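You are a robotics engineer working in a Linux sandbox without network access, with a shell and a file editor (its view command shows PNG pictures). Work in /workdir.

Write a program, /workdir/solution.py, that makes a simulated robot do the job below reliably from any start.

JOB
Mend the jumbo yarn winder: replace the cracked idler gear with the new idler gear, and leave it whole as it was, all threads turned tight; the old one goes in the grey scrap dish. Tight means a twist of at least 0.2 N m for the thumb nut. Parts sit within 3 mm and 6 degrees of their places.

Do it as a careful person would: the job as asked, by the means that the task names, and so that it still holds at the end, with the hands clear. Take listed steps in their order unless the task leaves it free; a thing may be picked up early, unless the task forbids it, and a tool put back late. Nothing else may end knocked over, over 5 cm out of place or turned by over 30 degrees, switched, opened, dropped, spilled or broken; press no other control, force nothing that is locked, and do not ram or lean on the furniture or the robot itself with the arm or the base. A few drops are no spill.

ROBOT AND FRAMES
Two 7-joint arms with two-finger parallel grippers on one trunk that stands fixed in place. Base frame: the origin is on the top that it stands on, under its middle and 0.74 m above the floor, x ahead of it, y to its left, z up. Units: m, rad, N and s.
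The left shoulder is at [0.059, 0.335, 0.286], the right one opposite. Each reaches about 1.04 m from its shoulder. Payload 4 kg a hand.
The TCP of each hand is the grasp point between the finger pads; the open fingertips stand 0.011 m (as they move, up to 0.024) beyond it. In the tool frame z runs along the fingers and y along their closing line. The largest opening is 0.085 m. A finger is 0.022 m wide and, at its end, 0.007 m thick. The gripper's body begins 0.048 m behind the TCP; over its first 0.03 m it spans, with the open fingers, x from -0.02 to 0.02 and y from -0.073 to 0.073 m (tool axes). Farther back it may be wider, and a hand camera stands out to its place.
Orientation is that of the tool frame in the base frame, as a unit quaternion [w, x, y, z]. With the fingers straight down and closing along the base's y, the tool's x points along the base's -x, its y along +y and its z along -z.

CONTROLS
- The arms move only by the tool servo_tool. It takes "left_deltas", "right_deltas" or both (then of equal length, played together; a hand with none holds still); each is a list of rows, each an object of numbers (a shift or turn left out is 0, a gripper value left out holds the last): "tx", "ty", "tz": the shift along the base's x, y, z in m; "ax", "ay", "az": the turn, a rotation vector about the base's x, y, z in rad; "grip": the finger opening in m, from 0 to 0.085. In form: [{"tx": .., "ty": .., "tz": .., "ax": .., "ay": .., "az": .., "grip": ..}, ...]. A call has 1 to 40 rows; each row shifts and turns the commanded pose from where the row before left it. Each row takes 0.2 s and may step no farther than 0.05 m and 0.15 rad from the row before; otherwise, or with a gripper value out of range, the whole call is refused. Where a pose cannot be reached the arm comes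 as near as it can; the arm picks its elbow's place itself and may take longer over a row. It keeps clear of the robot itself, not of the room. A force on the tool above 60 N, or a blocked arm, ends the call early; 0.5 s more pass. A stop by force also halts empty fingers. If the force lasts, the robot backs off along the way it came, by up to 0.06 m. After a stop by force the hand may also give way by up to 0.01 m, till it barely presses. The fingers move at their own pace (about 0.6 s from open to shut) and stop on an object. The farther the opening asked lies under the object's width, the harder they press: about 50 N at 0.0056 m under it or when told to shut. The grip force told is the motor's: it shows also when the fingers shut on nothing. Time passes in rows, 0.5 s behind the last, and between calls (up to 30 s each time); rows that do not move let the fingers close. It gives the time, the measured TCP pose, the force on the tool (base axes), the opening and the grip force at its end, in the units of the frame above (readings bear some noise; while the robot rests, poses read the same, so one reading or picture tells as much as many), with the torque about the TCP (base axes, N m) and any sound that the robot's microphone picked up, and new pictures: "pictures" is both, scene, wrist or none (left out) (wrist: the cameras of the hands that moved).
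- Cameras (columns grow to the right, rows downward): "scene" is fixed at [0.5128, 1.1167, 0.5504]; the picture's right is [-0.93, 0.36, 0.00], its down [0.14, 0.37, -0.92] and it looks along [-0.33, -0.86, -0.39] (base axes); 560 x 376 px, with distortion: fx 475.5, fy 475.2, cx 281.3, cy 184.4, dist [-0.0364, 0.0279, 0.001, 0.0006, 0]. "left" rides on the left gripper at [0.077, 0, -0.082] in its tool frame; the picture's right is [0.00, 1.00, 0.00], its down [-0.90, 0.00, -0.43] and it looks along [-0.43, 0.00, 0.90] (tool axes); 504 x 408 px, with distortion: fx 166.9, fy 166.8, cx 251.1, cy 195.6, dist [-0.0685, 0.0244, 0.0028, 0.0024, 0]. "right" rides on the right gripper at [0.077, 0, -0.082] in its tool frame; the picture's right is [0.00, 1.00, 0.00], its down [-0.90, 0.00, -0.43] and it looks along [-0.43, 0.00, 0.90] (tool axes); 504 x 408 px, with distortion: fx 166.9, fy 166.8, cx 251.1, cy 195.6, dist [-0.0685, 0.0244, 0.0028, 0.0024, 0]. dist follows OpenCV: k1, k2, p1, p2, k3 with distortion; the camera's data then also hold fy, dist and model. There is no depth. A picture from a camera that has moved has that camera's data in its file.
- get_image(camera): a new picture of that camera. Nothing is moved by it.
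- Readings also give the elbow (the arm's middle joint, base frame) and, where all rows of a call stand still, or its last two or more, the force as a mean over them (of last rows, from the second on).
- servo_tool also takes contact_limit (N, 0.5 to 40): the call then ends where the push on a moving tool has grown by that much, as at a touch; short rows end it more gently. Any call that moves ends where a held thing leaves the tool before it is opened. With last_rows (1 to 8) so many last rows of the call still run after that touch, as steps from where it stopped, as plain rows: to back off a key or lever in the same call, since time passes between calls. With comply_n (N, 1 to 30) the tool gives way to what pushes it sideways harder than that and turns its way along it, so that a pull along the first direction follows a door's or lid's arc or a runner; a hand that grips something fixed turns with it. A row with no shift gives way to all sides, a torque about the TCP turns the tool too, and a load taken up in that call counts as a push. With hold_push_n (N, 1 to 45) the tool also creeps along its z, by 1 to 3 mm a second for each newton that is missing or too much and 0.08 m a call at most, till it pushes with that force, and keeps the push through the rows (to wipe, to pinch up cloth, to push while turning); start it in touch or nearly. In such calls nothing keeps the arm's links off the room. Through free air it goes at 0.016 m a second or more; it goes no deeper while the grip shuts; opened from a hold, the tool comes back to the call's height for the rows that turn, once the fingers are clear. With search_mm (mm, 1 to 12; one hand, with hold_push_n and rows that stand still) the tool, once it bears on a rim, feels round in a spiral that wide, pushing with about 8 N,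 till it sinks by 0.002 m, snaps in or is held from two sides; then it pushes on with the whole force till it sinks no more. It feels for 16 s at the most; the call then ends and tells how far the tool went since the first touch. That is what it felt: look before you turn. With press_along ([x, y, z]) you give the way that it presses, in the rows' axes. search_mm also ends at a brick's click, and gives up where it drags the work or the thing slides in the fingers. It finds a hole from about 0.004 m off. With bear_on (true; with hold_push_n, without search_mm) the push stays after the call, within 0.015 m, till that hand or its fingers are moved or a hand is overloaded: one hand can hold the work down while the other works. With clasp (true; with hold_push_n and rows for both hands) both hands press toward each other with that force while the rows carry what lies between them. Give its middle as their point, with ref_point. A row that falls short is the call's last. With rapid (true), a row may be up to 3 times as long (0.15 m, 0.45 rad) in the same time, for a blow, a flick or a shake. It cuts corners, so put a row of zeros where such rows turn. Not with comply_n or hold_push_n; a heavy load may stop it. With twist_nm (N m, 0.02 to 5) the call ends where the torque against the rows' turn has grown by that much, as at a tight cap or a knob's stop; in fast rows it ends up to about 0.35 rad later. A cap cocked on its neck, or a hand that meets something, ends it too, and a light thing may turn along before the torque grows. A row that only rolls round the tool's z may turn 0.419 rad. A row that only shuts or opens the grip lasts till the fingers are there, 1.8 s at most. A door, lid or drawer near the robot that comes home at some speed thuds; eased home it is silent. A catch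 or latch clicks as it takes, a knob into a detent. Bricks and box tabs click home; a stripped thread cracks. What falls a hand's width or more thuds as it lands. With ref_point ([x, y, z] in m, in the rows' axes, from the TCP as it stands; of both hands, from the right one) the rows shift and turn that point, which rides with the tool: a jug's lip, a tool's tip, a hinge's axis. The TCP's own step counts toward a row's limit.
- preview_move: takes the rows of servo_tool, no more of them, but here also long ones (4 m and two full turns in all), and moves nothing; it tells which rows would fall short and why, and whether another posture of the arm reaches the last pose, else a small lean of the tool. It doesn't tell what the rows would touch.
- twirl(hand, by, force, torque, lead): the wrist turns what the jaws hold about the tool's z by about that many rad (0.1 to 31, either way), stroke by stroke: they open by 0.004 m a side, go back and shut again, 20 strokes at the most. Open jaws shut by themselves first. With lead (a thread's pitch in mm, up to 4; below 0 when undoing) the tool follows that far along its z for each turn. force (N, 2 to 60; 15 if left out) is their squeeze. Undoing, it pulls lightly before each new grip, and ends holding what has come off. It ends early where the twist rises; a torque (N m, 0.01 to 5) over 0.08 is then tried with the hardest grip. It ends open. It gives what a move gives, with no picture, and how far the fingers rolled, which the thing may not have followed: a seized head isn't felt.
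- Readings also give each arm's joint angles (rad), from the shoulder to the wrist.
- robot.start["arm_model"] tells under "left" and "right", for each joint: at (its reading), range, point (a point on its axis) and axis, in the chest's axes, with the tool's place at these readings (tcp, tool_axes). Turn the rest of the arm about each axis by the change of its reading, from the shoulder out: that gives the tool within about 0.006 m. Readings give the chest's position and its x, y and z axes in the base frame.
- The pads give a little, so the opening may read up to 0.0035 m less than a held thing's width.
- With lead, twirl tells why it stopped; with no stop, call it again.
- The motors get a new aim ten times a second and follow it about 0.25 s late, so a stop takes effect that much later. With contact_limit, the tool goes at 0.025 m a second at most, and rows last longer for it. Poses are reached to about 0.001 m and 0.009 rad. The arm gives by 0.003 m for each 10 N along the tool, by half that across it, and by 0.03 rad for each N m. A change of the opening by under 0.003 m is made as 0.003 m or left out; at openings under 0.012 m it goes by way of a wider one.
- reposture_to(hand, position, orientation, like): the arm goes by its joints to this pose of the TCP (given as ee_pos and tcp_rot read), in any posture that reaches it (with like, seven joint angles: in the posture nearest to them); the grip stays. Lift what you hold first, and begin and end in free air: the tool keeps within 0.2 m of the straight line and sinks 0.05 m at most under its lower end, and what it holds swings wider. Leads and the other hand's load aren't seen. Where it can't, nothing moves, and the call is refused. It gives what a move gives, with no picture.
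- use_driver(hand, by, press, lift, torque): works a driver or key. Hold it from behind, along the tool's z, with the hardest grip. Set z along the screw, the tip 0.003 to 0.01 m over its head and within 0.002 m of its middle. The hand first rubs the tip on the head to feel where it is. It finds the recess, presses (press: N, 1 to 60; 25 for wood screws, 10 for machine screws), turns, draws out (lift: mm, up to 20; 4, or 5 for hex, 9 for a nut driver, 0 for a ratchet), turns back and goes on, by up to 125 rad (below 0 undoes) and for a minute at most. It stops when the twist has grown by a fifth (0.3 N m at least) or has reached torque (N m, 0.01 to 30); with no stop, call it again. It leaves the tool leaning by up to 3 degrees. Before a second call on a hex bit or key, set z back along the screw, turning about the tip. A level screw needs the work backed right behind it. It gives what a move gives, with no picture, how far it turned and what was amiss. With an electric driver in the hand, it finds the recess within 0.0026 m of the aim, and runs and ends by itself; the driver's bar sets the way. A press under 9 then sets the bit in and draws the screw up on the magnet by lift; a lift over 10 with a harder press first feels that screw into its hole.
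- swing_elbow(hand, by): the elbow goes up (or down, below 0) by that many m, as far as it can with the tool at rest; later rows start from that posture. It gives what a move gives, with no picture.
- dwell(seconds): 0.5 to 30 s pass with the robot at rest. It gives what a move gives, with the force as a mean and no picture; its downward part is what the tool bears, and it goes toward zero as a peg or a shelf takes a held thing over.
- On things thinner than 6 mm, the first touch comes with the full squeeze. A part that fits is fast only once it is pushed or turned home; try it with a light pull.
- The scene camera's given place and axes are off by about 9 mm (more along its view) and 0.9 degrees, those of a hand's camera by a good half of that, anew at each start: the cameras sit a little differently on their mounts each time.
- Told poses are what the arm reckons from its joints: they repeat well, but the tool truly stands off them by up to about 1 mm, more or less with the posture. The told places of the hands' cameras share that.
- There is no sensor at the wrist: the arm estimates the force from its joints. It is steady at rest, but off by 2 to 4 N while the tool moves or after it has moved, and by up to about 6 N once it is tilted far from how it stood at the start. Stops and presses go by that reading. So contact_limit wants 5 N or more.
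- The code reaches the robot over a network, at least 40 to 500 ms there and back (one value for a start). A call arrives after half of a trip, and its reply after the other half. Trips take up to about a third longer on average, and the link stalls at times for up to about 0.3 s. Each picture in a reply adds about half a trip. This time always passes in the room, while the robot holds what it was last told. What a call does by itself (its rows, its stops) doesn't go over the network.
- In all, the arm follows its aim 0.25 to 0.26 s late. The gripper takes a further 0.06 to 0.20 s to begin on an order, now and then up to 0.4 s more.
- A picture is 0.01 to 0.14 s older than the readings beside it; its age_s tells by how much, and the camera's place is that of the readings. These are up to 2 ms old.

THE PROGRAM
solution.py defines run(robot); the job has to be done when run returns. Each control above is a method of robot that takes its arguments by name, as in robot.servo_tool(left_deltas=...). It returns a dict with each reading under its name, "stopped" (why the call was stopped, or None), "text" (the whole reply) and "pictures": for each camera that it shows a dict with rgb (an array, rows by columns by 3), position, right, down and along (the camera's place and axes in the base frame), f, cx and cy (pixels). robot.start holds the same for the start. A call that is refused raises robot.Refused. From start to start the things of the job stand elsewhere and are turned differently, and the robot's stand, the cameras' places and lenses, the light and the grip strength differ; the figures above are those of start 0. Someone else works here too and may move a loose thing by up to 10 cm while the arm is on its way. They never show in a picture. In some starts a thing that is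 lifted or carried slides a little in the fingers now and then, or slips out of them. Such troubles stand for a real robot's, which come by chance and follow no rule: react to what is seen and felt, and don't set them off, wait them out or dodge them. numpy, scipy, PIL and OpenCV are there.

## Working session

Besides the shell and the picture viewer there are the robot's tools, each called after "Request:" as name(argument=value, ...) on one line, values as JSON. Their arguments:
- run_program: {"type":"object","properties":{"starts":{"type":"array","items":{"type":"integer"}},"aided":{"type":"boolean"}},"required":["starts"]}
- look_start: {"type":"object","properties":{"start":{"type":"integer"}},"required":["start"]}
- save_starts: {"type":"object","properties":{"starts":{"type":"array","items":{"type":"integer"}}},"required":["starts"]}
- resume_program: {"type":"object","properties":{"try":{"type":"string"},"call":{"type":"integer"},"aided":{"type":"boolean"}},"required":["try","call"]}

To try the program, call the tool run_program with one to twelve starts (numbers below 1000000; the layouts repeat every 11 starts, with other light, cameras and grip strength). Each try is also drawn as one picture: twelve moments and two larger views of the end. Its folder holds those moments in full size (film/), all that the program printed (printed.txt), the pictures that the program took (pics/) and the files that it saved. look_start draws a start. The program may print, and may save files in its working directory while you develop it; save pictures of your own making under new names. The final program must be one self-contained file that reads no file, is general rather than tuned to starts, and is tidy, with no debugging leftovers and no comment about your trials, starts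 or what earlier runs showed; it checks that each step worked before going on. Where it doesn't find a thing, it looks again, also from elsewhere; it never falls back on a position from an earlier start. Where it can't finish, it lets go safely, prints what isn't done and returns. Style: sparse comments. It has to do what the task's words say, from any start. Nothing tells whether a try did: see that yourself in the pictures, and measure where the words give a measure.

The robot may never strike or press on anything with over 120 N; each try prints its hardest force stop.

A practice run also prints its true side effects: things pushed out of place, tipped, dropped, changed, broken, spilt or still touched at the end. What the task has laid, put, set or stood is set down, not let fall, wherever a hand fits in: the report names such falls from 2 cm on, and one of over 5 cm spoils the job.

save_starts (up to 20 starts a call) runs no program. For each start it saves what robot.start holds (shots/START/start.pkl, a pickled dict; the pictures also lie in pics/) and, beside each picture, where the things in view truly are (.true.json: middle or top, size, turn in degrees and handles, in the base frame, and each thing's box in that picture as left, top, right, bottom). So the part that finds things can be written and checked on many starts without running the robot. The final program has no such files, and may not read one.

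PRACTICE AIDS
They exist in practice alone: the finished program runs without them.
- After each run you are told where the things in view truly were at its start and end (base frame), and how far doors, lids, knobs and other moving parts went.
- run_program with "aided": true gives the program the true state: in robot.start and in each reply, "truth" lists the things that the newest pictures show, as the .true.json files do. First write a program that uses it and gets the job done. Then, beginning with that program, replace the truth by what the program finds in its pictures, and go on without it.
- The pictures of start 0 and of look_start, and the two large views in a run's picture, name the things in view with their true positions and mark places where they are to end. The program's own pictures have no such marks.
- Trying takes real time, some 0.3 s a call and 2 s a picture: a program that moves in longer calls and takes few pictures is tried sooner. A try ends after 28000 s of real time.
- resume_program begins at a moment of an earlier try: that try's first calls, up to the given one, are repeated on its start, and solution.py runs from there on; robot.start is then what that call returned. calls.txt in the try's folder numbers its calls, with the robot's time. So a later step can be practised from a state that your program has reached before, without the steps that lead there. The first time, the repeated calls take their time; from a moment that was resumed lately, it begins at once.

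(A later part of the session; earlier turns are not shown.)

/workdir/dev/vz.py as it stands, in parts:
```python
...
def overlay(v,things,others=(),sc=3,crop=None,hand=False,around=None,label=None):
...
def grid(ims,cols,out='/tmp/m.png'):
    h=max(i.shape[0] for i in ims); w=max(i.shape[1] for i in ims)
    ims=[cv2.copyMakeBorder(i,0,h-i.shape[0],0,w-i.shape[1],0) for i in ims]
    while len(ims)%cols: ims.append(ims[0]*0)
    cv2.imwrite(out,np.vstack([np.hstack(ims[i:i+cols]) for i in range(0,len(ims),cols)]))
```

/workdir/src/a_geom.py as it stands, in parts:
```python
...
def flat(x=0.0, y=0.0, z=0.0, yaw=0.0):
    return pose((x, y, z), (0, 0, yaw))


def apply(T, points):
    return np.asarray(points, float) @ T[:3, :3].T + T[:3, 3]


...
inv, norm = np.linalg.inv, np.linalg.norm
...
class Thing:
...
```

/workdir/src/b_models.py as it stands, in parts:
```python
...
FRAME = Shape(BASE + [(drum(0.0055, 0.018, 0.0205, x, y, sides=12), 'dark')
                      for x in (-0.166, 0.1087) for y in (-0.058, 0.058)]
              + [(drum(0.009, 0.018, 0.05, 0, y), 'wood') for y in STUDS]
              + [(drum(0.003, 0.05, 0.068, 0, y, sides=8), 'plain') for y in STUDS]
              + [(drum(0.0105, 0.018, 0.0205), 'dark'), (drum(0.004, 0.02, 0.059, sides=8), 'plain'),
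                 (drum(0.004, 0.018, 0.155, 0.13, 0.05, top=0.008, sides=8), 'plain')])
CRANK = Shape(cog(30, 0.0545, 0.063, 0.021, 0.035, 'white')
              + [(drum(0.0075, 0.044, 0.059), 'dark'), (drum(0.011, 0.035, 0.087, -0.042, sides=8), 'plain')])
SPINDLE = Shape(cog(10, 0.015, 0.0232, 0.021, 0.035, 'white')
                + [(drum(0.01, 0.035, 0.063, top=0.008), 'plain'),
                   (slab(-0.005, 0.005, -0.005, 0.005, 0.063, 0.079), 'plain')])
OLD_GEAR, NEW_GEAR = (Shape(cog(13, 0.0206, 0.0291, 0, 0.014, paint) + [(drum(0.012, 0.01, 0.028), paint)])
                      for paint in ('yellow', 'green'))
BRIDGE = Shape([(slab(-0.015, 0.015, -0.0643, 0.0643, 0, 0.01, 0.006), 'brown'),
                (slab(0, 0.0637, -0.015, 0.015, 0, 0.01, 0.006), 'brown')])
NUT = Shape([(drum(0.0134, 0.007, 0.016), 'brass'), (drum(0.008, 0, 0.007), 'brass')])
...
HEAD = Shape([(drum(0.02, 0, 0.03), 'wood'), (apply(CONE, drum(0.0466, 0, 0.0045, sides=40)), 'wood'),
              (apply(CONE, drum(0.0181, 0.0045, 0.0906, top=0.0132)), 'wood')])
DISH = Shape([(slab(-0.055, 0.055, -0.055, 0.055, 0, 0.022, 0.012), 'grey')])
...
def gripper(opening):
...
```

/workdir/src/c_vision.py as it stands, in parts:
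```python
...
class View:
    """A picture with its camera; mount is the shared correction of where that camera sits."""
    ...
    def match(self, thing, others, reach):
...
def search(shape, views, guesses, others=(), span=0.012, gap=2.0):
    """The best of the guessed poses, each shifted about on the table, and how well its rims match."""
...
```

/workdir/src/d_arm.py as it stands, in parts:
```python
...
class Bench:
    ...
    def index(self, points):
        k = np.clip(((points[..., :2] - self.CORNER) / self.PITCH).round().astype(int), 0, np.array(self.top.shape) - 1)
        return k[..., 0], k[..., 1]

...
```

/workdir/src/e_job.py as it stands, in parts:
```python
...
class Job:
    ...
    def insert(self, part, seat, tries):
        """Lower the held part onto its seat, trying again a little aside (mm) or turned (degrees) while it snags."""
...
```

```bash
cd /workdir && cat > dev/qplot.py <<'EOF'
import sys,re,numpy as np,cv2
def load(d):
    R=[]
    for l in open(d+'/log.txt'):
        m=re.match(r'\s*([\d.]+) c(\d+).*\. \w+ .* q \[([^\]]*)\] ez([\d.]+)',l)
        if m: R.append([float(m[1])]+[float(x) for x in m[3].split(',')]+[float(m[4])])
    return np.array(R)
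cols=[(255,0,0),(0,160,0),(0,0,255),(0,0,0),(200,0,200),(0,170,200),(170,170,170)]
ims=[]
for d in sys.argv[1:]:
    R=load(d); im=np.full((260,1300,3),255,np.uint8)
    for v in range(-3,4): cv2.line(im,(0,130-40*v),(1300,130-40*v),(225,225,225))
    for j in range(6,-1,-1):
        cv2.polylines(im,[np.int32(np.c_[R[:,0]*1.6,130-40*R[:,1+j]])],False,cols[j],1)
        cv2.putText(im,'q%d'%(j+1),(200+40*j,12),0,.45,cols[j])
    cv2.putText(im,d,(5,12),0,.45,(0,0,0)); ims.append(im)
cv2.imwrite('/tmp/m.png',np.vstack(ims))
EOF
python3 dev/qplot.py runs/022_start0 runs/022_start4 runs/022_start1 runs/022_start3; python3 - <<'EOF'
import pickle,numpy as np
s=pickle.load(open('/workdir/runs/022_start4/start.pkl','rb'))
for h in ('left','right'):
    m=s['arm_model'][h]
    for k,v in m.items(): print(h,k,np.round(v,3).tolist())
EOF
```

```text
left at [-0.425, -0.025, -0.099, 1.416, -0.005, 1.752, -2.819]
left range [[-3.054, 3.054], [-2.199, 2.199], [-3.054, 3.054], [0.035, 2.531], [-3.054, 3.054], [-2.042, 2.042], [-3.054, 3.054]]
left point [[0.06, 0.33, -0.128], [0.058, 0.335, 0.0], [0.05, 0.338, 0.21], [0.048, 0.33, 0.421], [0.244, 0.39, 0.458], [0.343, 0.423, 0.477], [0.343, 0.422, 0.31]]
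left axis [[0.0, 0.0, -1.0], [-0.412, 0.911, 0.0], [-0.023, -0.01, 1.0], [-0.32, 0.947, 0.002], [0.932, 0.315, 0.179], [-0.319, 0.948, -0.003], [0.0, -0.003, -1.0]]Traceback (most recent call last):
  File "<stdin>", line 5, in <module>
    return _wrapfunc(a, 'round', decimals=decimals, out=out)
    return _wrapit(obj, method, *args, **kwds)
    result = getattr(arr, method)(*args, **kwds)
numpy._core._exceptions._UFuncOutputCastingError: Cannot cast ufunc 'multiply' output from dtype('float64') to dtype('bool') with casting rule 'same_kind'
```

View /tmp/m.png

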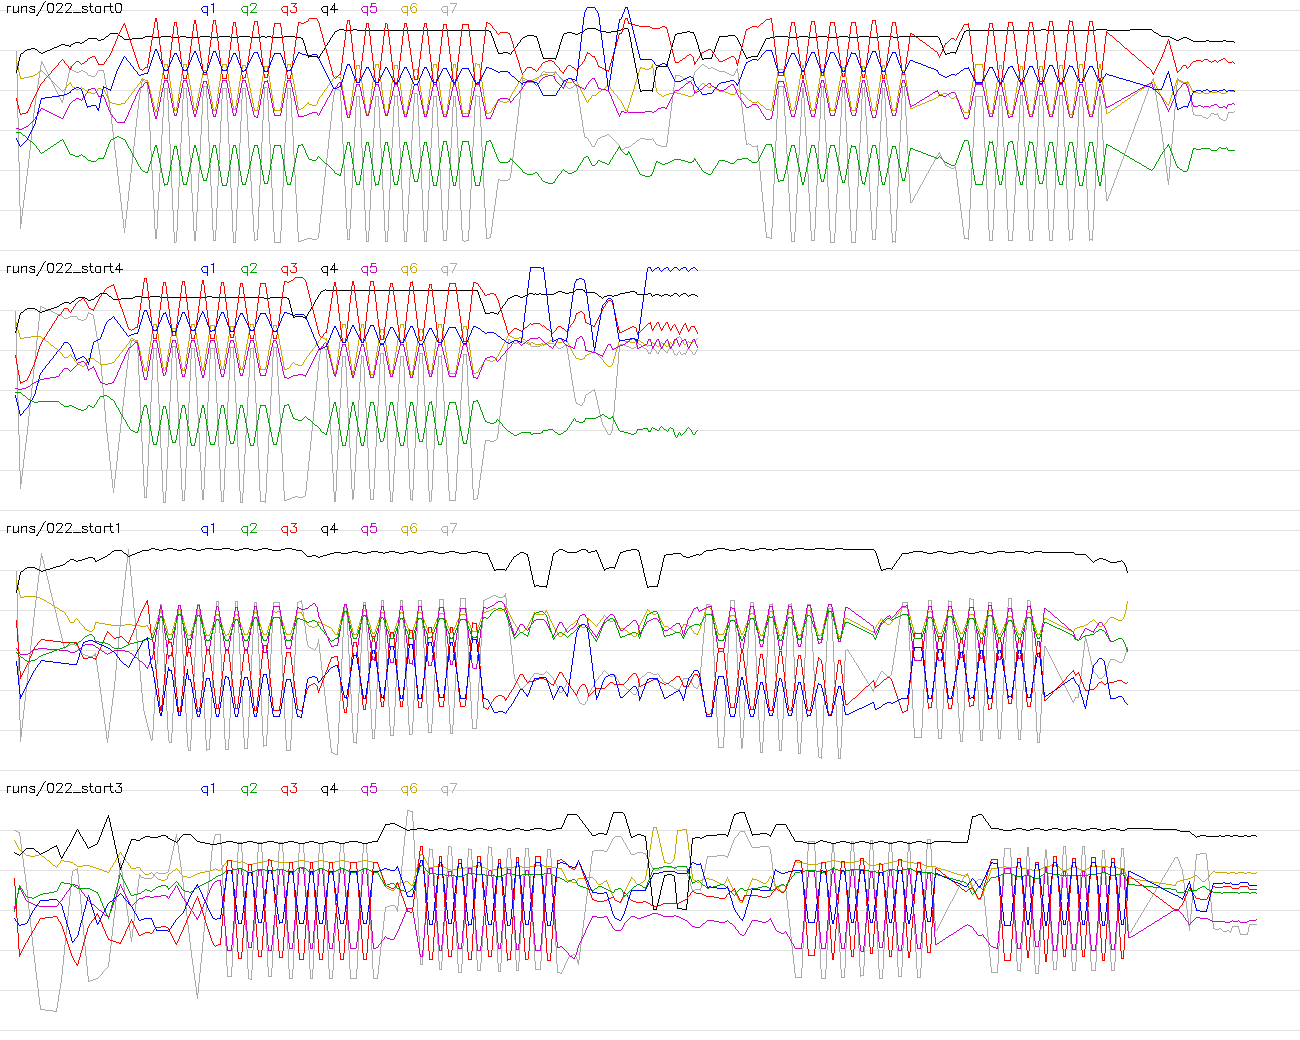

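```bash
cd /workdir && cat > dev/odd.py <<'EOF'
import sys,re,numpy as np
for d in sys.argv[1:]:
    print('=====',d)
    for l in open(d+'/log.txt'):
        l=l.rstrip(); body=l[l.index(' ',l.index(' c')+1):]; depth=(len(body)-len(body.lstrip())-1)//2; t=body.strip(); show=False
        head=l[:l.index(' ',l.index(' c')+1)]
        if t.startswith('!!') or t.startswith('#') or t.startswith('< confirm False') or t.startswith('> hunt') or t.startswith('> aim_at_seat') and '-a' in sys.argv: show=True
        if t.startswith('>') and depth==0 and not t.startswith(('> park','> look_down','> phase','> calib','> close')): show=True; t=t[:40]
        m=re.match(r'< ease ([\d.e-]+)',t)
        if t.startswith('fit'):
            sh=float(re.search(r'share ([\d.]+)',t)[1]); e=re.search(r'TRUE d=\[([^\]]*)\]',t)
            if sh<0.5 or (e and np.abs(np.array(e[1].split(),float)).max()>2.2): show=True; t=re.sub(r'\(.*?\) -> ','',t)
        if t.startswith('. ') and ('out of reach' in t or 'thud' in t or 'sound' in t or 'left the' in t or 'crack' in t or t.startswith(('. twirl','. repos'))): show=True; t=re.sub(r' q \[.*?\] ez\S+','',t)
        if t.startswith('. ') and "'contact_limit': 7" in t and 'stopped' in t.lower(): show=True; t=re.sub(r' q \[.*?\] ez\S+','',t)[:110]
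        if show: print(head,t[:200])
EOF
python3 dev/odd.py runs/022_start0 runs/022_start1 runs/022_start3
```

```text
===== runs/022_start0
   0.0 c0 > survey
  25.8 c9 > lift_off winding head
  39.0 c11 fit winding head [v4] (219.2 581.6 63.0 y-175.1 t0.0) share 0.35 TRUE d=[-1.7 -2.4 -0.3] y108 t0
  39.0 c11 < confirm False
  77.7 c34 > unscrew thumb nut
 199.3 c87 > unscrew thumb nut
 319.1 c140 > lift_off gear bridge
 347.3 c155 > lift_off cracked gear
 356.6 c161 fit cracked gear [v26] (220.2 536.5 20.9 y89.8 t0.2) share 0.49 TRUE d=[ 1.3 -0.1 -0.1] y90 t0
 360.4 c162 > scrap
 367.2 c166 . servo 3  (217.5 159.3 69.5 y-105.5 t0.2) w23.6 g50 F [-0.3, -1.3, -0.7] Tz 0.03 left hand out of reach, approached as far as the arm can: row 3 (row 3: joint 1, 4 at its end (1 is at the shoulder); 
 369.0 c167 . servo 17 {'contact_limit': 6} (218.7 157.6 60.5 y-105.5 t0.8) w23.6 g50 F [-1.2, 0.4, -0.3] Tz -0.08 left hand out of reach, approached as far as the arm can: row 6 (row 6: joint 1, 4 at its end (1 
 370.6 c168 . servo 13 {'contact_limit': 8} (218.7 156.9 53.6 y-105.5 t0.7) w23.6 g50 F [0.8, -0.1, -1.9] Tz -0.02 left hand out of reach, approached as far as the arm can: row 5 (row 5: joint 1, 4 at its end (1 
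 380.1 c174 > fetch new gear
 416.3 c196 > meshing_seat
 416.3 c196 > insert new gear (0.0 0.0 21.0 y0.1 t0.
 434.2 c205 > fetch gear bridge
 444.9 c212 > insert gear bridge (0.0 0.0 50.0 y0.0 
 460.8 c221 > fetch thumb nut
 473.4 c228 > screw_on thumb nut
 488.1 c234 . servo 7 {'contact_limit': 7} (270.0 537.1 92.8 y-99.5 t0.3) w27.0 g50 F [0.5, -0.4, -0.2] Tz -0.11 stopped i
 586.0 c269 . twirl 0 {'by': 10, 'lead': 1.0, 'torque': 0.3} (270.2 536.7 88.0 y22.8 t0.2) w39.5 g0 F [-1.1, 1.8, -0.9] Tz -0.06 fingers rolled: 2.566 | strokes: 3 | stopped: the twist at the wrist rose to the to
 587.2 c270 > fetch thumb nut
 597.0 c277 > screw_on thumb nut
 611.2 c283 . servo 6 {'contact_limit': 7} (170.1 536.7 94.4 y-82.5 t0.3) w27.0 g50 F [-1.9, -4.3, -3.5] Tz -0.04 stopped 
 719.7 c318 . twirl 0 {'by': 10, 'lead': 1.0, 'torque': 0.3} (170.1 536.3 85.9 y-91.3 t0.3) w39.1 g0 F [-0.6, 0.3, -0.4] Tz -0.17 fingers rolled: 4.747 | strokes: 4 | stopped: the twist at the wrist rose to the t
 730.1 c323 > fetch winding head
 742.3 c330 > insert winding head (46.6 0.0 63.0 y91
 749.6 c335 . servo 14 {'contact_limit': 7} (205.1 583.5 164.7 y1.3 t0.2) w32.3 g50 F [-0.7, 1.0, -0.2] Tz 0.0 stopped in 
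 754.8 c340 . servo 14 {'contact_limit': 7} (205.3 582.1 164.5 y4.8 t0.4) w32.3 g50 F [-1.2, -1.0, -1.3] Tz -0.02 stopped 
 759.8 c345 . servo 14 {'contact_limit': 7} (204.4 584.3 164.8 y-2.6 t0.1) w32.3 g50 F [-0.3, -0.5, 0.4] Tz -0.1 stopped i
 765.1 c350 . servo 14 {'contact_limit': 7} (204.4 581.3 164.1 y9.1 t0.4) w32.3 g50 F [-1.1, -2.7, -1.0] Tz -0.11 stopped 
 770.5 c355 . servo 14 {'contact_limit': 7} (203.9 585.0 164.9 y-6.7 t0.3) w32.3 g50 F [-0.4, -0.1, -1.0] Tz -0.07 stopped
 771.6 c356 !! insert Failed('the winding head does not go onto its seat')Traceback (most recent call last):
  File "/workdir/dev/odd.py", line 5, in <module>
    l=l.rstrip(); body=l[l.index(' ',l.index(' c')+1):]; depth=(len(body)-len(body.lstrip())-1)//2; t=body.strip(); show=False
                                     ~~~~~~~^^^^^^
ValueError: substring not found
```

View /workdir/runs/022_start3/film.png

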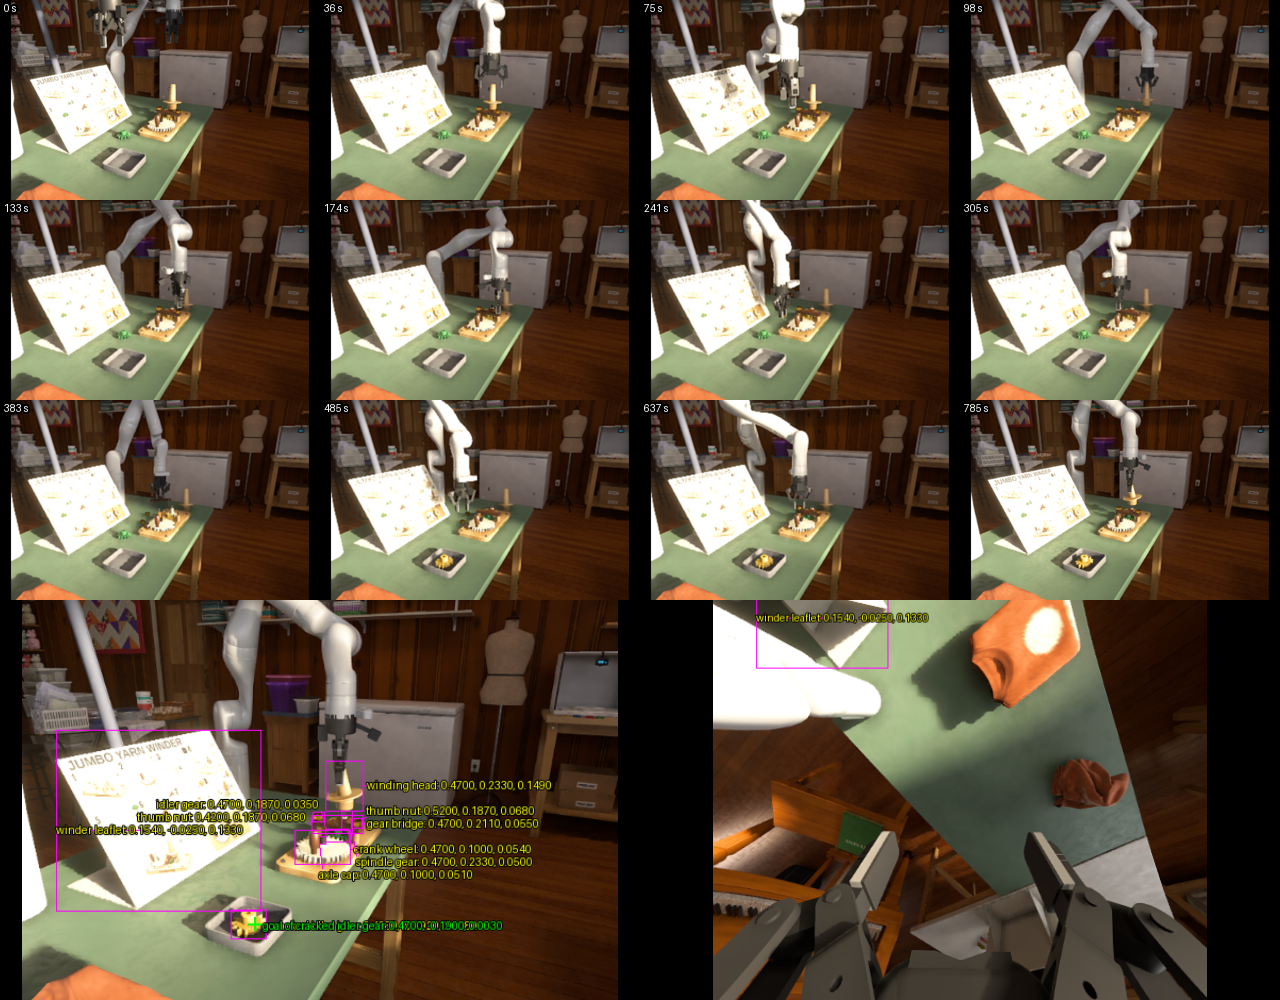

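```bash
cd /workdir && sed -i "s/^        l=l.rstrip(); body=/        if not re.match(r'\\\\s*[\\\\d.]+ c\\\\d+ ',l): continue\n        l=l.rstrip(); body=/" dev/odd.py && python3 dev/odd.py runs/022_start1 runs/022_start3 | cut -c1-210
```

```text
===== runs/022_start1
   0.0 c0 > survey
  25.7 c9 > lift_off winding head
  80.0 c32 > unscrew thumb nut
 199.2 c85 > unscrew thumb nut
 316.0 c137 > lift_off gear bridge
 341.5 c152 > lift_off cracked gear
 354.9 c159 > scrap
 360.1 c162 fit scrap dish [v27] (106.0 -172.2 0.3 y38.6 t0.0) share 0.80 TRUE d=[-4.  -3.2  0.3] y128 t0
 373.1 c170 > fetch new gear
 384.1 c177 > meshing_seat
 384.1 c177 > insert new gear (0.0 0.0 21.0 y0.1 t0.
 396.2 c182 . servo 29 {'contact_limit': 7} (259.4 -429.0 62.7 y-44.3 t0.9) w24.0 g41 F [-0.4, 0.2, 0.1] Tz 0.01 stopped i
 399.8 c186 > fetch gear bridge
 411.0 c193 > insert gear bridge (0.0 0.0 50.0 y0.0 
 427.1 c202 > fetch thumb nut
 437.2 c209 > screw_on thumb nut
 450.6 c215 . servo 6 {'contact_limit': 7} (224.2 -463.9 92.4 y178.6 t0.5) w26.4 g41 F [-0.5, -0.1, -0.6] Tz -0.05 stopped
 546.1 c250 . twirl 0 {'by': 10, 'lead': 1.0, 'torque': 0.3} (224.0 -464.5 87.7 y-60.5 t0.3) w39.6 g0 F [-1.1, 1.3, -0.9] Tz 0.11 fingers rolled: 2.513 | strokes: 3 | stopped: the twist at the wrist rose to the
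 547.3 c251 > fetch thumb nut
 557.4 c258 > screw_on thumb nut
 573.1 c264 . servo 6 {'contact_limit': 7} (294.5 -393.3 93.4 y-158.4 t0.3) w26.8 g41 F [-2.4, 4.1, -0.9] Tz -0.01 stopped
 671.1 c299 . twirl 0 {'by': 10, 'lead': 1.0, 'torque': 0.3} (294.7 -393.5 86.1 y-63.8 t0.3) w40.5 g0 F [-0.5, 0.7, -0.7] Tz 0.02 fingers rolled: 2.688 | strokes: 3 | stopped: the twist at the wrist rose to the
 678.5 c304 > fetch winding head
 690.1 c311 > insert winding head (46.6 0.0 63.0 y16
===== runs/022_start3
   0.0 c0 > survey
  25.0 c9 fit winding head [v0,v1,v2,v3] (468.3 232.3 63.0 y-155.4 t0.0) share 0.47 TRUE d=[-2.5 -2.  -0.3] y108 t0
  25.0 c9 fit new gear [v0,v1,v2,v3] (349.8 -28.8 -0.0 y10.8 t0.0) share 0.71 TRUE d=[-2.9  0.2 -0. ] y66 t0
  25.0 c9 > hunt scrap dish [0.471  0.1936 0.    ]
  75.5 c25 fit scrap dish [v11] (453.2 -189.9 0.1 y90.3 t0.0) share 0.53 TRUE d=[-16.8   0.1   0.1] y90 t0
  75.5 c25 > lift_off winding head
  82.1 c27 fit winding head [v12] (464.7 229.0 63.0 y-156.9 t0.0) share 0.37 TRUE d=[-6.2 -5.4 -0.2] y108 t0
  82.1 c27 fit winding head [v12] (467.3 232.5 63.0 y102.4 t0.0) share 0.77 TRUE d=[-2.9 -0.6 -0.3] y108 t0
  82.1 c27 < confirm False
 123.2 c50 > unscrew thumb nut
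 233.3 c94 fit thumb nut [v22] (520.8 183.9 65.6 y89.7 t0.1) share 0.91 TRUE d=[ 0.8 -3.1 -2.4] y-134 t1
 241.0 c97 fit thumb nut [v23] (355.7 125.6 30.2 y-36.7 t0.1) share 0.96 TRUE d=[-3.3 -0.4 -1.8] y100 t1
 248.3 c103 > unscrew thumb nut
 348.4 c146 fit thumb nut [v26] (420.9 183.8 65.5 y89.7 t0.1) share 0.96 TRUE d=[ 0.8 -2.2 -2.5] y-136 t2
 354.5 c149 fit thumb nut [v27] (329.9 225.3 29.7 y84.6 t0.1) share 0.94 TRUE d=[ 0.9 -2.7 -2.3] y-141 t2
 361.6 c155 > lift_off gear bridge
 390.2 c170 > lift_off cracked gear
 399.6 c176 fit cracked gear [v34] (469.2 185.6 20.4 y89.8 t0.2) share 0.47 TRUE d=[ 1.3 -1.  -0.6] y90 t0
 403.4 c177 > scrap
 408.5 c178 . servo 28  (452.2 -180.2 332.8 y-110.0 t0.3) w23.5 g40 F [-0.7, 1.1, -0.9] Tz -0.02 left hand out of reach, approached as far as the arm can: row 21 (row 21: joint 4, 6 at its end (1 is at the shou
 408.5 c180 < confirm False
 410.3 c181 . servo 10  (453.2 -181.1 332.6 y-109.5 t0.4) w23.5 g39 F [-0.8, 1.0, -0.2] Tz -0.08 left hand out of reach, approached as far as the arm can: row 3 (row 3: joint 4, 6 at its end (1 is at the should
 423.6 c190 . servo 30  (467.6 -191.9 297.4 y-109.1 t0.3) w84.8 g0 F [-1.0, -1.2, -0.5] Tz 0.02 left hand out of reach, approached as far as the arm can: row 6 (row 6: joint 4 at its end (1 is at the shoulder);
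 423.6 c191 > fetch new gear
 429.3 c192 . servo 17  (466.2 -191.6 313.1 y-109.1 t1.5) w37.2 g0 F [-0.7, -0.9, -0.3] Tz -0.05 left hand out of reach, approached as far as the arm can: row 3 (row 3: joint 4, 6 at its end (1 is at the should
 438.1 c198 > meshing_seat
 438.1 c198 > insert new gear (0.0 0.0 21.0 y8.8 t0.
 454.5 c207 > fetch gear bridge
 465.4 c214 > insert gear bridge (0.0 0.0 50.0 y0.0 
 477.8 c219 . servo 22 {'contact_limit': 7} (469.4 217.4 75.0 y-90.4 t0.3) w30.0 g40 F [-0.3, 0.6, 0.9] Tz -0.03 stopped i
 481.3 c223 > fetch thumb nut
 491.1 c230 > screw_on thumb nut
 507.5 c236 . servo 7 {'contact_limit': 7} (518.5 186.4 93.2 y-161.1 t0.4) w26.9 g40 F [-1.2, -0.3, -0.1] Tz 0.1 stopped i
 603.2 c271 . twirl 0 {'by': 10, 'lead': 1.0, 'torque': 0.3} (519.2 185.7 88.0 y-49.7 t0.1) w40.3 g0 F [-0.5, -0.1, 0.0] Tz -0.01 fingers rolled: 2.513 | strokes: 3 | stopped: the twist at the wrist rose to the
 604.4 c272 > fetch thumb nut
 612.6 c278 fit thumb nut [v53] (327.7 227.1 -0.6 y152.6 t0.1) share 1.00 TRUE d=[-2.3  0.1 -0.6] y-141 t0
 613.8 c279 > screw_on thumb nut
 629.6 c285 . servo 7 {'contact_limit': 7} (419.5 187.0 92.9 y-165.4 t0.1) w26.9 g40 F [-1.1, 1.8, 0.5] Tz 0.11 stopped in
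 734.6 c320 . twirl 0 {'by': 10, 'lead': 1.0, 'torque': 0.3} (419.3 185.5 88.4 y-97.5 t0.0) w40.3 g0 F [-0.5, -0.5, -1.1] Tz 0.08 fingers rolled: 3.211 | strokes: 4 | stopped: the twist at the wrist rose to the
 743.2 c325 > fetch winding head
 754.0 c332 > insert winding head (46.6 0.0 63.0 y11
 762.5 c337 . servo 14 {'contact_limit': 7} (457.4 225.7 163.3 y29.1 t0.3) w32.8 g40 F [-1.1, 0.4, 0.4] Tz 0.06 stopped in
 767.8 c342 . servo 14 {'contact_limit': 7} (458.1 224.9 163.6 y32.6 t0.1) w32.8 g40 F [-1.4, 1.4, 1.1] Tz 0.03 stopped in
 773.0 c347 . servo 14 {'contact_limit': 7} (457.6 226.4 163.4 y24.7 t0.2) w32.8 g40 F [-1.8, 1.2, 0.1] Tz 0.02 stopped in
 778.6 c352 . servo 14 {'contact_limit': 7} (458.3 224.0 163.9 y37.0 t0.1) w32.8 g40 F [-0.8, -0.2, -0.9] Tz 0.06 stopped 
 784.2 c357 . servo 14 {'contact_limit': 7} (456.4 227.2 162.8 y20.9 t0.2) w32.8 g40 F [-0.7, -0.7, 0.5] Tz 0.12 stopped i
 785.4 c358 !! insert Failed('the winding head does not go onto its seat')
```

```bash
cd /workdir && python3 - <<'EOF'
import pickle,glob
for d in ['022_start3','022_start0','022_start1','022_start4']:
    last={}
    print(d)
    for f in sorted(glob.glob('runs/%s/v*.pkl'%d)):
        v=pickle.load(open(f,'rb'))
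        for x in v['truth'] or []:
            if x['name'] in('winder leaflet','grey scrap dish','crank wheel','spindle gear') and 'centre' in x:
                k=(tuple(x['centre']),x['yaw'])
                if last.get(x['name'])!=k: print(' ',f[-8:],v['t'],x['name'],k)
                last[x['name']]=k
EOF
```

```text
022_start3
  v000.pkl 12.2 crank wheel ((0.47, 0.1, 0.054), 90.0)
  v000.pkl 12.2 spindle gear ((0.47, 0.233, 0.05), 108.0)
  v001.pkl 16.4 winder leaflet ((0.159, -0.019, 0.133), 90.0)
  v004.pkl 35.5 grey scrap dish ((0.47, -0.19, 0.011), 90.0)
  v010.pkl 68.0 winder leaflet ((0.154, -0.025, 0.133), 91.0)
  v044.pkl 454.5 crank wheel ((0.47, 0.1, 0.054), 88.0)
  v044.pkl 454.5 spindle gear ((0.47, 0.233, 0.05), 103.0)
  v048.pkl 481.3 spindle gear ((0.47, 0.234, 0.05), 102.0)
  v060.pkl 763.6 spindle gear ((0.47, 0.233, 0.05), 102.0)
  v061.pkl 768.9 spindle gear ((0.47, 0.233, 0.05), 103.0)
022_start0
  v000.pkl 13.1 crank wheel ((0.22, 0.45, 0.054), 90.0)
  v000.pkl 13.1 spindle gear ((0.22, 0.583, 0.05), 108.0)
  v007.pkl 54.4 winder leaflet ((-0.19, 0.371, 0.133), 86.0)
  v009.pkl 64.9 grey scrap dish ((0.22, 0.16, 0.011), 90.0)
  v055.pkl 755.9 spindle gear ((0.22, 0.583, 0.05), 107.0)
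022_start1
  v000.pkl 12.7 crank wheel ((0.198, -0.368, 0.054), -45.0)
  v000.pkl 12.7 spindle gear ((0.292, -0.462, 0.05), -27.0)
  v000.pkl 12.7 grey scrap dish ((0.11, -0.169, 0.011), 128.0)
  v006.pkl 52.3 winder leaflet ((0.379, 0.018, 0.133), -38.0)
  v049.pkl 703.2 spindle gear ((0.292, -0.462, 0.05), -28.0)
022_start4
  v000.pkl 12.7 crank wheel ((0.22, 0.45, 0.054), 90.0)
  v000.pkl 12.7 spindle gear ((0.22, 0.583, 0.05), 108.0)
  v000.pkl 12.7 grey scrap dish ((0.274, 0.214, 0.011), -145.0)
  v001.pkl 16.9 winder leaflet ((-0.151, 0.438, 0.133), 99.0)
  v021.pkl 323.0 spindle gear ((0.22, 0.583, 0.05), 107.0)
```

```bash
cd /workdir && cat dev/vz.py; python3 - <<'EOF'
import pickle,glob,sys
sys.path.insert(0,'dev')
from vz import *
for d in ['021_start5','022_start3','022_start0','022_start1','022_start4']:
    print(d)
    for f in sorted(glob.glob('runs/%s/v*.pkl'%d)):
        v=pickle.load(open(f,'rb'))
        if v['held']=='thumb nut':
            c=[x for x in v['truth'] if x['name']=='thumb nut' and 'centre' in x]
            if not c: continue
            x=min(c,key=lambda x:norm(x['centre']-v['tool'][:3,3]))
            print(' ',f[-8:],'tool',(v['tool'][:3,3]*1e3).round(1),'true',x['centre'],x['size'],'in tool',(apply(inv(v['tool']),x['centre'])*1e3).round(1),'prior',(apply(v['hold'],(0,0,.008))*1e3).round(1),'tilt',x['tilt'])
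EOF
```

```text
import pickle,sys,time,glob,os
sys.path.insert(0,'/workdir/dev')
for f in sorted(glob.glob('/workdir/src/[a-z]_*.py')): exec(compile(open(f).read(),f,'exec'))
def toolT(p,q): return pose(p,Rotation.from_quat(np.roll(q,-1)).as_rotvec())
def startviews(s):
    d=pickle.load(open(f'/workdir/shots/{s}/start.pkl','rb')); V={}
    for c,p in d['pictures'].items():
        V[c]=View(p,np.zeros(6),[] if c=='scene' else [Thing('g',gripper(.085),toolT(d[c+'_ee_pos'],d[c+'_tcp_rot']))]); V[c].rgb=p['rgb']
    return d,V
def loadv(f,mount):
    d=pickle.load(open('/workdir/runs/'+f+'.pkl','rb')); T=np.eye(4); T[:3,:3]=d['R']; T[:3,3]=d['p']
    v=View(d['pic'],mount,[Thing('g',gripper(d['w']),T)]); v.rgb=d['pic']['rgb']; v.tool=T; v.name=f; v.truth=d['truth']; return v
def overlay(v,things,others=(),sc=3,crop=None,hand=False,around=None,label=None):
    im=cv2.resize(v.rgb[:,:,::-1],None,fx=sc,fy=sc,interpolation=cv2.INTER_CUBIC)
    def dot(uv,c):
        for p in uv:
            if np.abs(p).max()<2000: cv2.circle(im,tuple(np.round(((p+.5)*sc-.5)*16).astype(int).tolist()),14,c,-1,cv2.LINE_AA,4)
    for t in things:
        P,n,_=v.outline(t.shape,t.T,[o for o in list(things)+list(others) if o is not t])
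        if len(P): dot(v.project(apply(t.T,P)),(255,0,255))
    for b in v.blockers if hand else []:
        P,_,_=b.shape.silhouette(apply(inv(b.T),v.camera()[:3,3]),.002); dot(v.project(apply(b.T,P)),(255,255,0))
    if around:
        c=v.project(apply(things[0].T,things[0].shape.corners.mean(0))); c=np.clip(c,around,v.size-around).astype(int); crop=(c[0]-around,c[1]-around,c[0]+around,c[1]+around)
    if crop: im=im[int(crop[1]*sc):int(crop[3]*sc),int(crop[0]*sc):int(crop[2]*sc)].copy()
    if label: cv2.putText(im,label,(3,13),0,.45,(0,255,255),1)
    return im
def grid(ims,cols,out='/tmp/m.png'):
    h=max(i.shape[0] for i in ims); w=max(i.shape[1] for i in ims)
    ims=[cv2.copyMakeBorder(i,0,h-i.shape[0],0,w-i.shape[1],0) for i in ims]
    while len(ims)%cols: ims.append(ims[0]*0)
    cv2.imwrite(out,np.vstack([np.hstack(ims[i:i+cols]) for i in range(0,len(ims),cols)]))
021_start5
  v012.pkl tool [520.2 186.3  94. ] true [0.52, 0.187, 0.074] [0.027, 0.027, 0.016] in tool [ 0.8  0.2 20. ] prior [ 1.2  0.9 20.6] tilt 0
  v013.pkl tool [519.6 186.7  94.4] true [0.52, 0.187, 0.074] [0.027, 0.027, 0.016] in tool [-0.1  0.4 20.4] prior [ 0.   1.  20.4] tilt 0
  v014.pkl tool [356.4 186.4  58.4] true [0.356, 0.186, 0.038] [0.027, 0.027, 0.016] in tool [-0.6  0.4 20.4] prior [-1.7  0.7 20.4] tilt 0
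  v016.pkl tool [420.2 186.9  93.6] true [0.42, 0.187, 0.074] [0.027, 0.027, 0.016] in tool [ 0.2 -0.1 19.6] prior [-0.1  0.4 20. ] tilt 0
  v017.pkl tool [420.4 186.4  94.5] true [0.42, 0.186, 0.074] [0.027, 0.027, 0.016] in tool [-0.1 -0.7 20.5] prior [ 0.6  0.2 20.4] tilt 0
  v018.pkl tool [356.1 115.4  58.2] true [0.356, 0.115, 0.038] [0.027, 0.027, 0.016] in tool [-0.1  0.4 20.2] prior [-1.2  0.4 20.4] tilt 0
  v041.pkl tool [356.2 186.4  27.6] true [0.356, 0.186, 0.008] [0.027, 0.027, 0.016] in tool [-0.1  0.4 19.6] prior [ 0.  -0.  19.5] tilt 0
  v042.pkl tool [519.3 188.8 101.5] true [0.519, 0.189, 0.081] [0.027, 0.027, 0.016] in tool [ 0.3 -0.1 20.5] prior [-1.   0.3 19.5] tilt 1
  v044.pkl tool [356.8 114.4  27.2] true [0.356, 0.115, 0.008] [0.027, 0.027, 0.016] in tool [-1.1 -0.2 19.2] prior [ 0.  -0.  19.5] tilt 0
  v045.pkl tool [418.4 188.6 101.1] true [0.419, 0.188, 0.082] [0.027, 0.027, 0.016] in tool [-0.8  0.1 19.1] prior [-2.2  0.3 19.5] tilt 0
022_start3
  v021.pkl tool [519.4 186.   92.9] true [0.52, 0.187, 0.074] [0.027, 0.027, 0.016] in tool [ 0.5  1.1 18.9] prior [-0.3  0.2 19.7] tilt 0
  v022.pkl tool [519.3 185.9  93.1] true [0.52, 0.187, 0.076] [0.027, 0.027, 0.016] in tool [ 0.5  1.2 17.1] prior [-0.1 -0.  19.5] tilt 1
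  v023.pkl tool [358.1 125.7  57.8] true [0.359, 0.126, 0.04] [0.027, 0.027, 0.016] in tool [ 0.9 -0.3 17.8] prior [-2.5 -0.1 19.5] tilt 1
  v025.pkl tool [419.2 186.2  92.4] true [0.42, 0.187, 0.074] [0.027, 0.027, 0.016] in tool [ 0.3  1.1 18.4] prior [-0.1  0.4 19.4] tilt 0
  v026.pkl tool [419.5 185.7  93.5] true [0.42, 0.186, 0.076] [0.027, 0.027, 0.016] in tool [-0.   0.6 17.5] prior [ 0.3  0.4 20.1] tilt 2
  v027.pkl tool [328.6 227.6  57.7] true [0.329, 0.228, 0.04] [0.027, 0.027, 0.016] in tool [ 0.2  0.6 17.7] prior [-2.4  0.2 20.1] tilt 2
  v050.pkl tool [357.1 124.5  27. ] true [0.357, 0.126, 0.008] [0.027, 0.027, 0.016] in tool [-1. -1. 19.] prior [ 0.  -0.  19.5] tilt 0
  v051.pkl tool [517.8 187.  101.2] true [0.519, 0.187, 0.082] [0.027, 0.027, 0.016] in tool [-0.7  0.9 19.2] prior [-1.8  0.1 19.5] tilt 1
  v053.pkl tool [328.8 226.6  27. ] true [0.33, 0.227, 0.008] [0.027, 0.027, 0.016] in tool [ 0.8 -1.  19. ] prior [ 0.  -0.  19.5] tilt 0
  v054.pkl tool [420.1 186.6 101.3] true [0.421, 0.187, 0.083] [0.027, 0.027, 0.016] in tool [-0.1  1.  18.3] prior [-1.2  0.  19.5] tilt 0
022_start0
  v013.pkl tool [269.4 536.3  93.9] true [0.27, 0.537, 0.074] [0.027, 0.027, 0.016] in tool [-0.6  0.5 19.9] prior [-0.2 -0.3 20.1] tilt 0
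  v014.pkl tool [269.2 536.3  95.1] true [0.27, 0.536, 0.075] [0.027, 0.027, 0.016] in tool [-0.8 -0.5 20.1] prior [-0.4  0.1 20.6] tilt 0
  v015.pkl tool [314.6 709.   58.9] true [0.315, 0.709, 0.039] [0.027, 0.027, 0.016] in tool [-0.5 -0.1 19.9] prior [-1.   0.  20.6] tilt 0
  v017.pkl tool [169.7 536.7  94.3] true [0.17, 0.537, 0.074] [0.027, 0.027, 0.016] in tool [-0.2  0.2 20.3] prior [ 0.6  0.3 20.2] tilt 0
  v018.pkl tool [169.8 537.2  94.7] true [0.169, 0.537, 0.075] [0.027, 0.027, 0.016] in tool [ 1.   0.2 19.7] prior [ 0.6  0.  20.3] tilt 1
  v019.pkl tool [230.4 723.3  58.9] true [0.23, 0.724, 0.039] [0.027, 0.027, 0.016] in tool [ 0.9 -0.2 19.8] prior [ 0.5 -0.1 20.3] tilt 1
  v044.pkl tool [314.8 709.6  28.1] true [0.315, 0.71, 0.008] [0.027, 0.027, 0.016] in tool [ 0.5 -0.2 20. ] prior [ 0.  -0.  19.5] tilt 0
  v045.pkl tool [269.5 535.6 102.1] true [0.269, 0.536, 0.083] [0.027, 0.027, 0.016] in tool [ 0.5  0.4 19.1] prior [ 0.7 -0.1 19.5] tilt 0
  v047.pkl tool [229.4 725.4  28.9] true [0.229, 0.725, 0.008] [0.027, 0.027, 0.016] in tool [-0.4 -0.4 20.9] prior [ 0.  -0.  19.5] tilt 0
  v048.pkl tool [169.2 537.1 102. ] true [0.169, 0.537, 0.082] [0.027, 0.027, 0.016] in tool [ 0.2  0.  20. ] prior [ 0.3  0.1 19.5] tilt 0
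022_start1
  v012.pkl tool [ 224.1 -464.8   92.7] true [0.224, -0.464, 0.074] [0.027, 0.027, 0.016] in tool [ 0.6  0.2 18.7] prior [ 0.2  0.2 19.5] tilt 0
  v013.pkl tool [ 224.  -464.2   94.3] true [0.224, -0.464, 0.075] [0.027, 0.027, 0.016] in tool [ 0.1  0.2 19.3] prior [-0.1  0.3 20.6] tilt 1
  v014.pkl tool [ 339.3 -343.3   58.8] true [0.339, -0.343, 0.039] [0.027, 0.027, 0.016] in tool [ 0.1 -0.2 19.8] prior [-1.1  0.2 20.6] tilt 1
  v016.pkl tool [ 294.8 -393.7   94.2] true [0.295, -0.393, 0.074] [0.027, 0.027, 0.016] in tool [ 0.4  0.5 20.2] prior [ 0.6  0.  20.8] tilt 0
  v017.pkl tool [ 294.5 -393.5   94.6] true [0.295, -0.394, 0.075] [0.027, 0.027, 0.016] in tool [-0.7  0.  19.6] prior [-0.   0.2 20.5] tilt 0
  v018.pkl tool [ 319.1 -619.3   58. ] true [0.319, -0.619, 0.039] [0.027, 0.027, 0.016] in tool [ 0.2 -0.  19. ] prior [-1.6  0.2 20.5] tilt 0
  v039.pkl tool [ 341.  -344.    26.7] true [0.342, -0.344, 0.008] [0.027, 0.027, 0.016] in tool [ 0.9  0.2 18.8] prior [ 0.  -0.  19.5] tilt 0
  v040.pkl tool [ 224.5 -464.   101.1] true [0.224, -0.463, 0.082] [0.027, 0.027, 0.016] in tool [ 0.9 -0.1 19.2] prior [-0.9  0.2 19.5] tilt 0
  v042.pkl tool [ 319.7 -618.1   28. ] true [0.32, -0.618, 0.008] [0.027, 0.027, 0.016] in tool [ 0.1 -0.4 20. ] prior [ 0.  -0.  19.5] tilt 0
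  v043.pkl tool [ 294.7 -393.2  101.9] true [0.295, -0.393, 0.082] [0.027, 0.027, 0.016] in tool [-0.   0.3 19.9] prior [-0.2  0.  19.5] tilt 0
022_start4
  v012.pkl tool [272.1 537.3  94.2] true [0.27, 0.537, 0.074] [0.027, 0.027, 0.016] in tool [ 2.2 -0.  20.2] prior [ 1.5  0.2 20.3] tilt 0
  v013.pkl tool [270.7 537.2  95.2] true [0.27, 0.537, 0.075] [0.027, 0.027, 0.016] in tool [ 0.8 -0.1 20.1] prior [-0.  -0.2 20.9] tilt 0
  v014.pkl tool [314.3 709.   59. ] true [0.313, 0.709, 0.039] [0.027, 0.027, 0.016] in tool [ 1.3  0.3 20. ] prior [-0.5  0.  20.9] tilt 0
  v016.pkl tool [170.5 537.3  93.1] true [0.17, 0.537, 0.074] [0.027, 0.027, 0.016] in tool [ 0.6 -0.  19.1] prior [-0.2 -0.4 19.1] tilt 0
  v017.pkl tool [170.9 537.2  94.4] true [0.17, 0.537, 0.075] [0.027, 0.027, 0.016] in tool [ 0.9  0.1 19.4] prior [ 0.   0.1 20.3] tilt 0
  v018.pkl tool [229.8 725.1  57.3] true [0.23, 0.725, 0.038] [0.027, 0.027, 0.016] in tool [-0.1  0.1 19.3] prior [-0.9  0.1 20.3] tilt 0
```

```bash
cd /workdir && cat >> dev/vz.py <<'EOF'
ALL={'frame':FRAME,'crank':CRANK,'spindle':SPINDLE,'scrap dish':DISH,'winding head':HEAD,'thumb nut':NUT,'gear bridge':BRIDGE,'cracked gear':OLD_GEAR,'new gear':NEW_GEAR}
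def lastmount(run):
    return pickle.load(open(sorted(glob.glob('/workdir/runs/%s/v*.pkl'%run))[-1],'rb'))['mount']
def lv(run,n,mount=None):
    d=pickle.load(open('/workdir/runs/%s/v%03d.pkl'%(run,n),'rb'))
    v=View(d['pic'],lastmount(run) if mount is None else mount,[Thing('g',gripper(d['w']),d['tool'])]); v.rgb=d['pic']['rgb']; v.tool=d['tool']; v.truth=d['truth']; v.d=d
    v.things=[Thing(t[0],ALL[t[0]],t[1]) for t in d['things']]; v.name='%s/%d'%(run[4:],n)
    return v
def true_of(v,name,near):
    c=[x for x in v.truth if x['name']==name and 'centre' in x]
    return min(c,key=lambda x:norm(np.array(x['centre'])-near)) if c else None
EOF
python3 - <<'EOF'
import sys; sys.path.insert(0,'/workdir/dev')
from vz import *
ims=[]
for run,n in [('021_start5',14),('021_start5',42),('022_start0',15),('022_start1',14),('022_start3',23),('022_start4',14)]:
    v=lv(run,n); x=true_of(v,'thumb nut',v.tool[:3,3]); t=Thing('n',NUT,flat(*(np.array(x['centre'])-(0,0,.008))))
    ims.append(overlay(v,[t],sc=7,around=30,label=v.name))
grid(ims,3)
EOF
```

```text
(no output)
```

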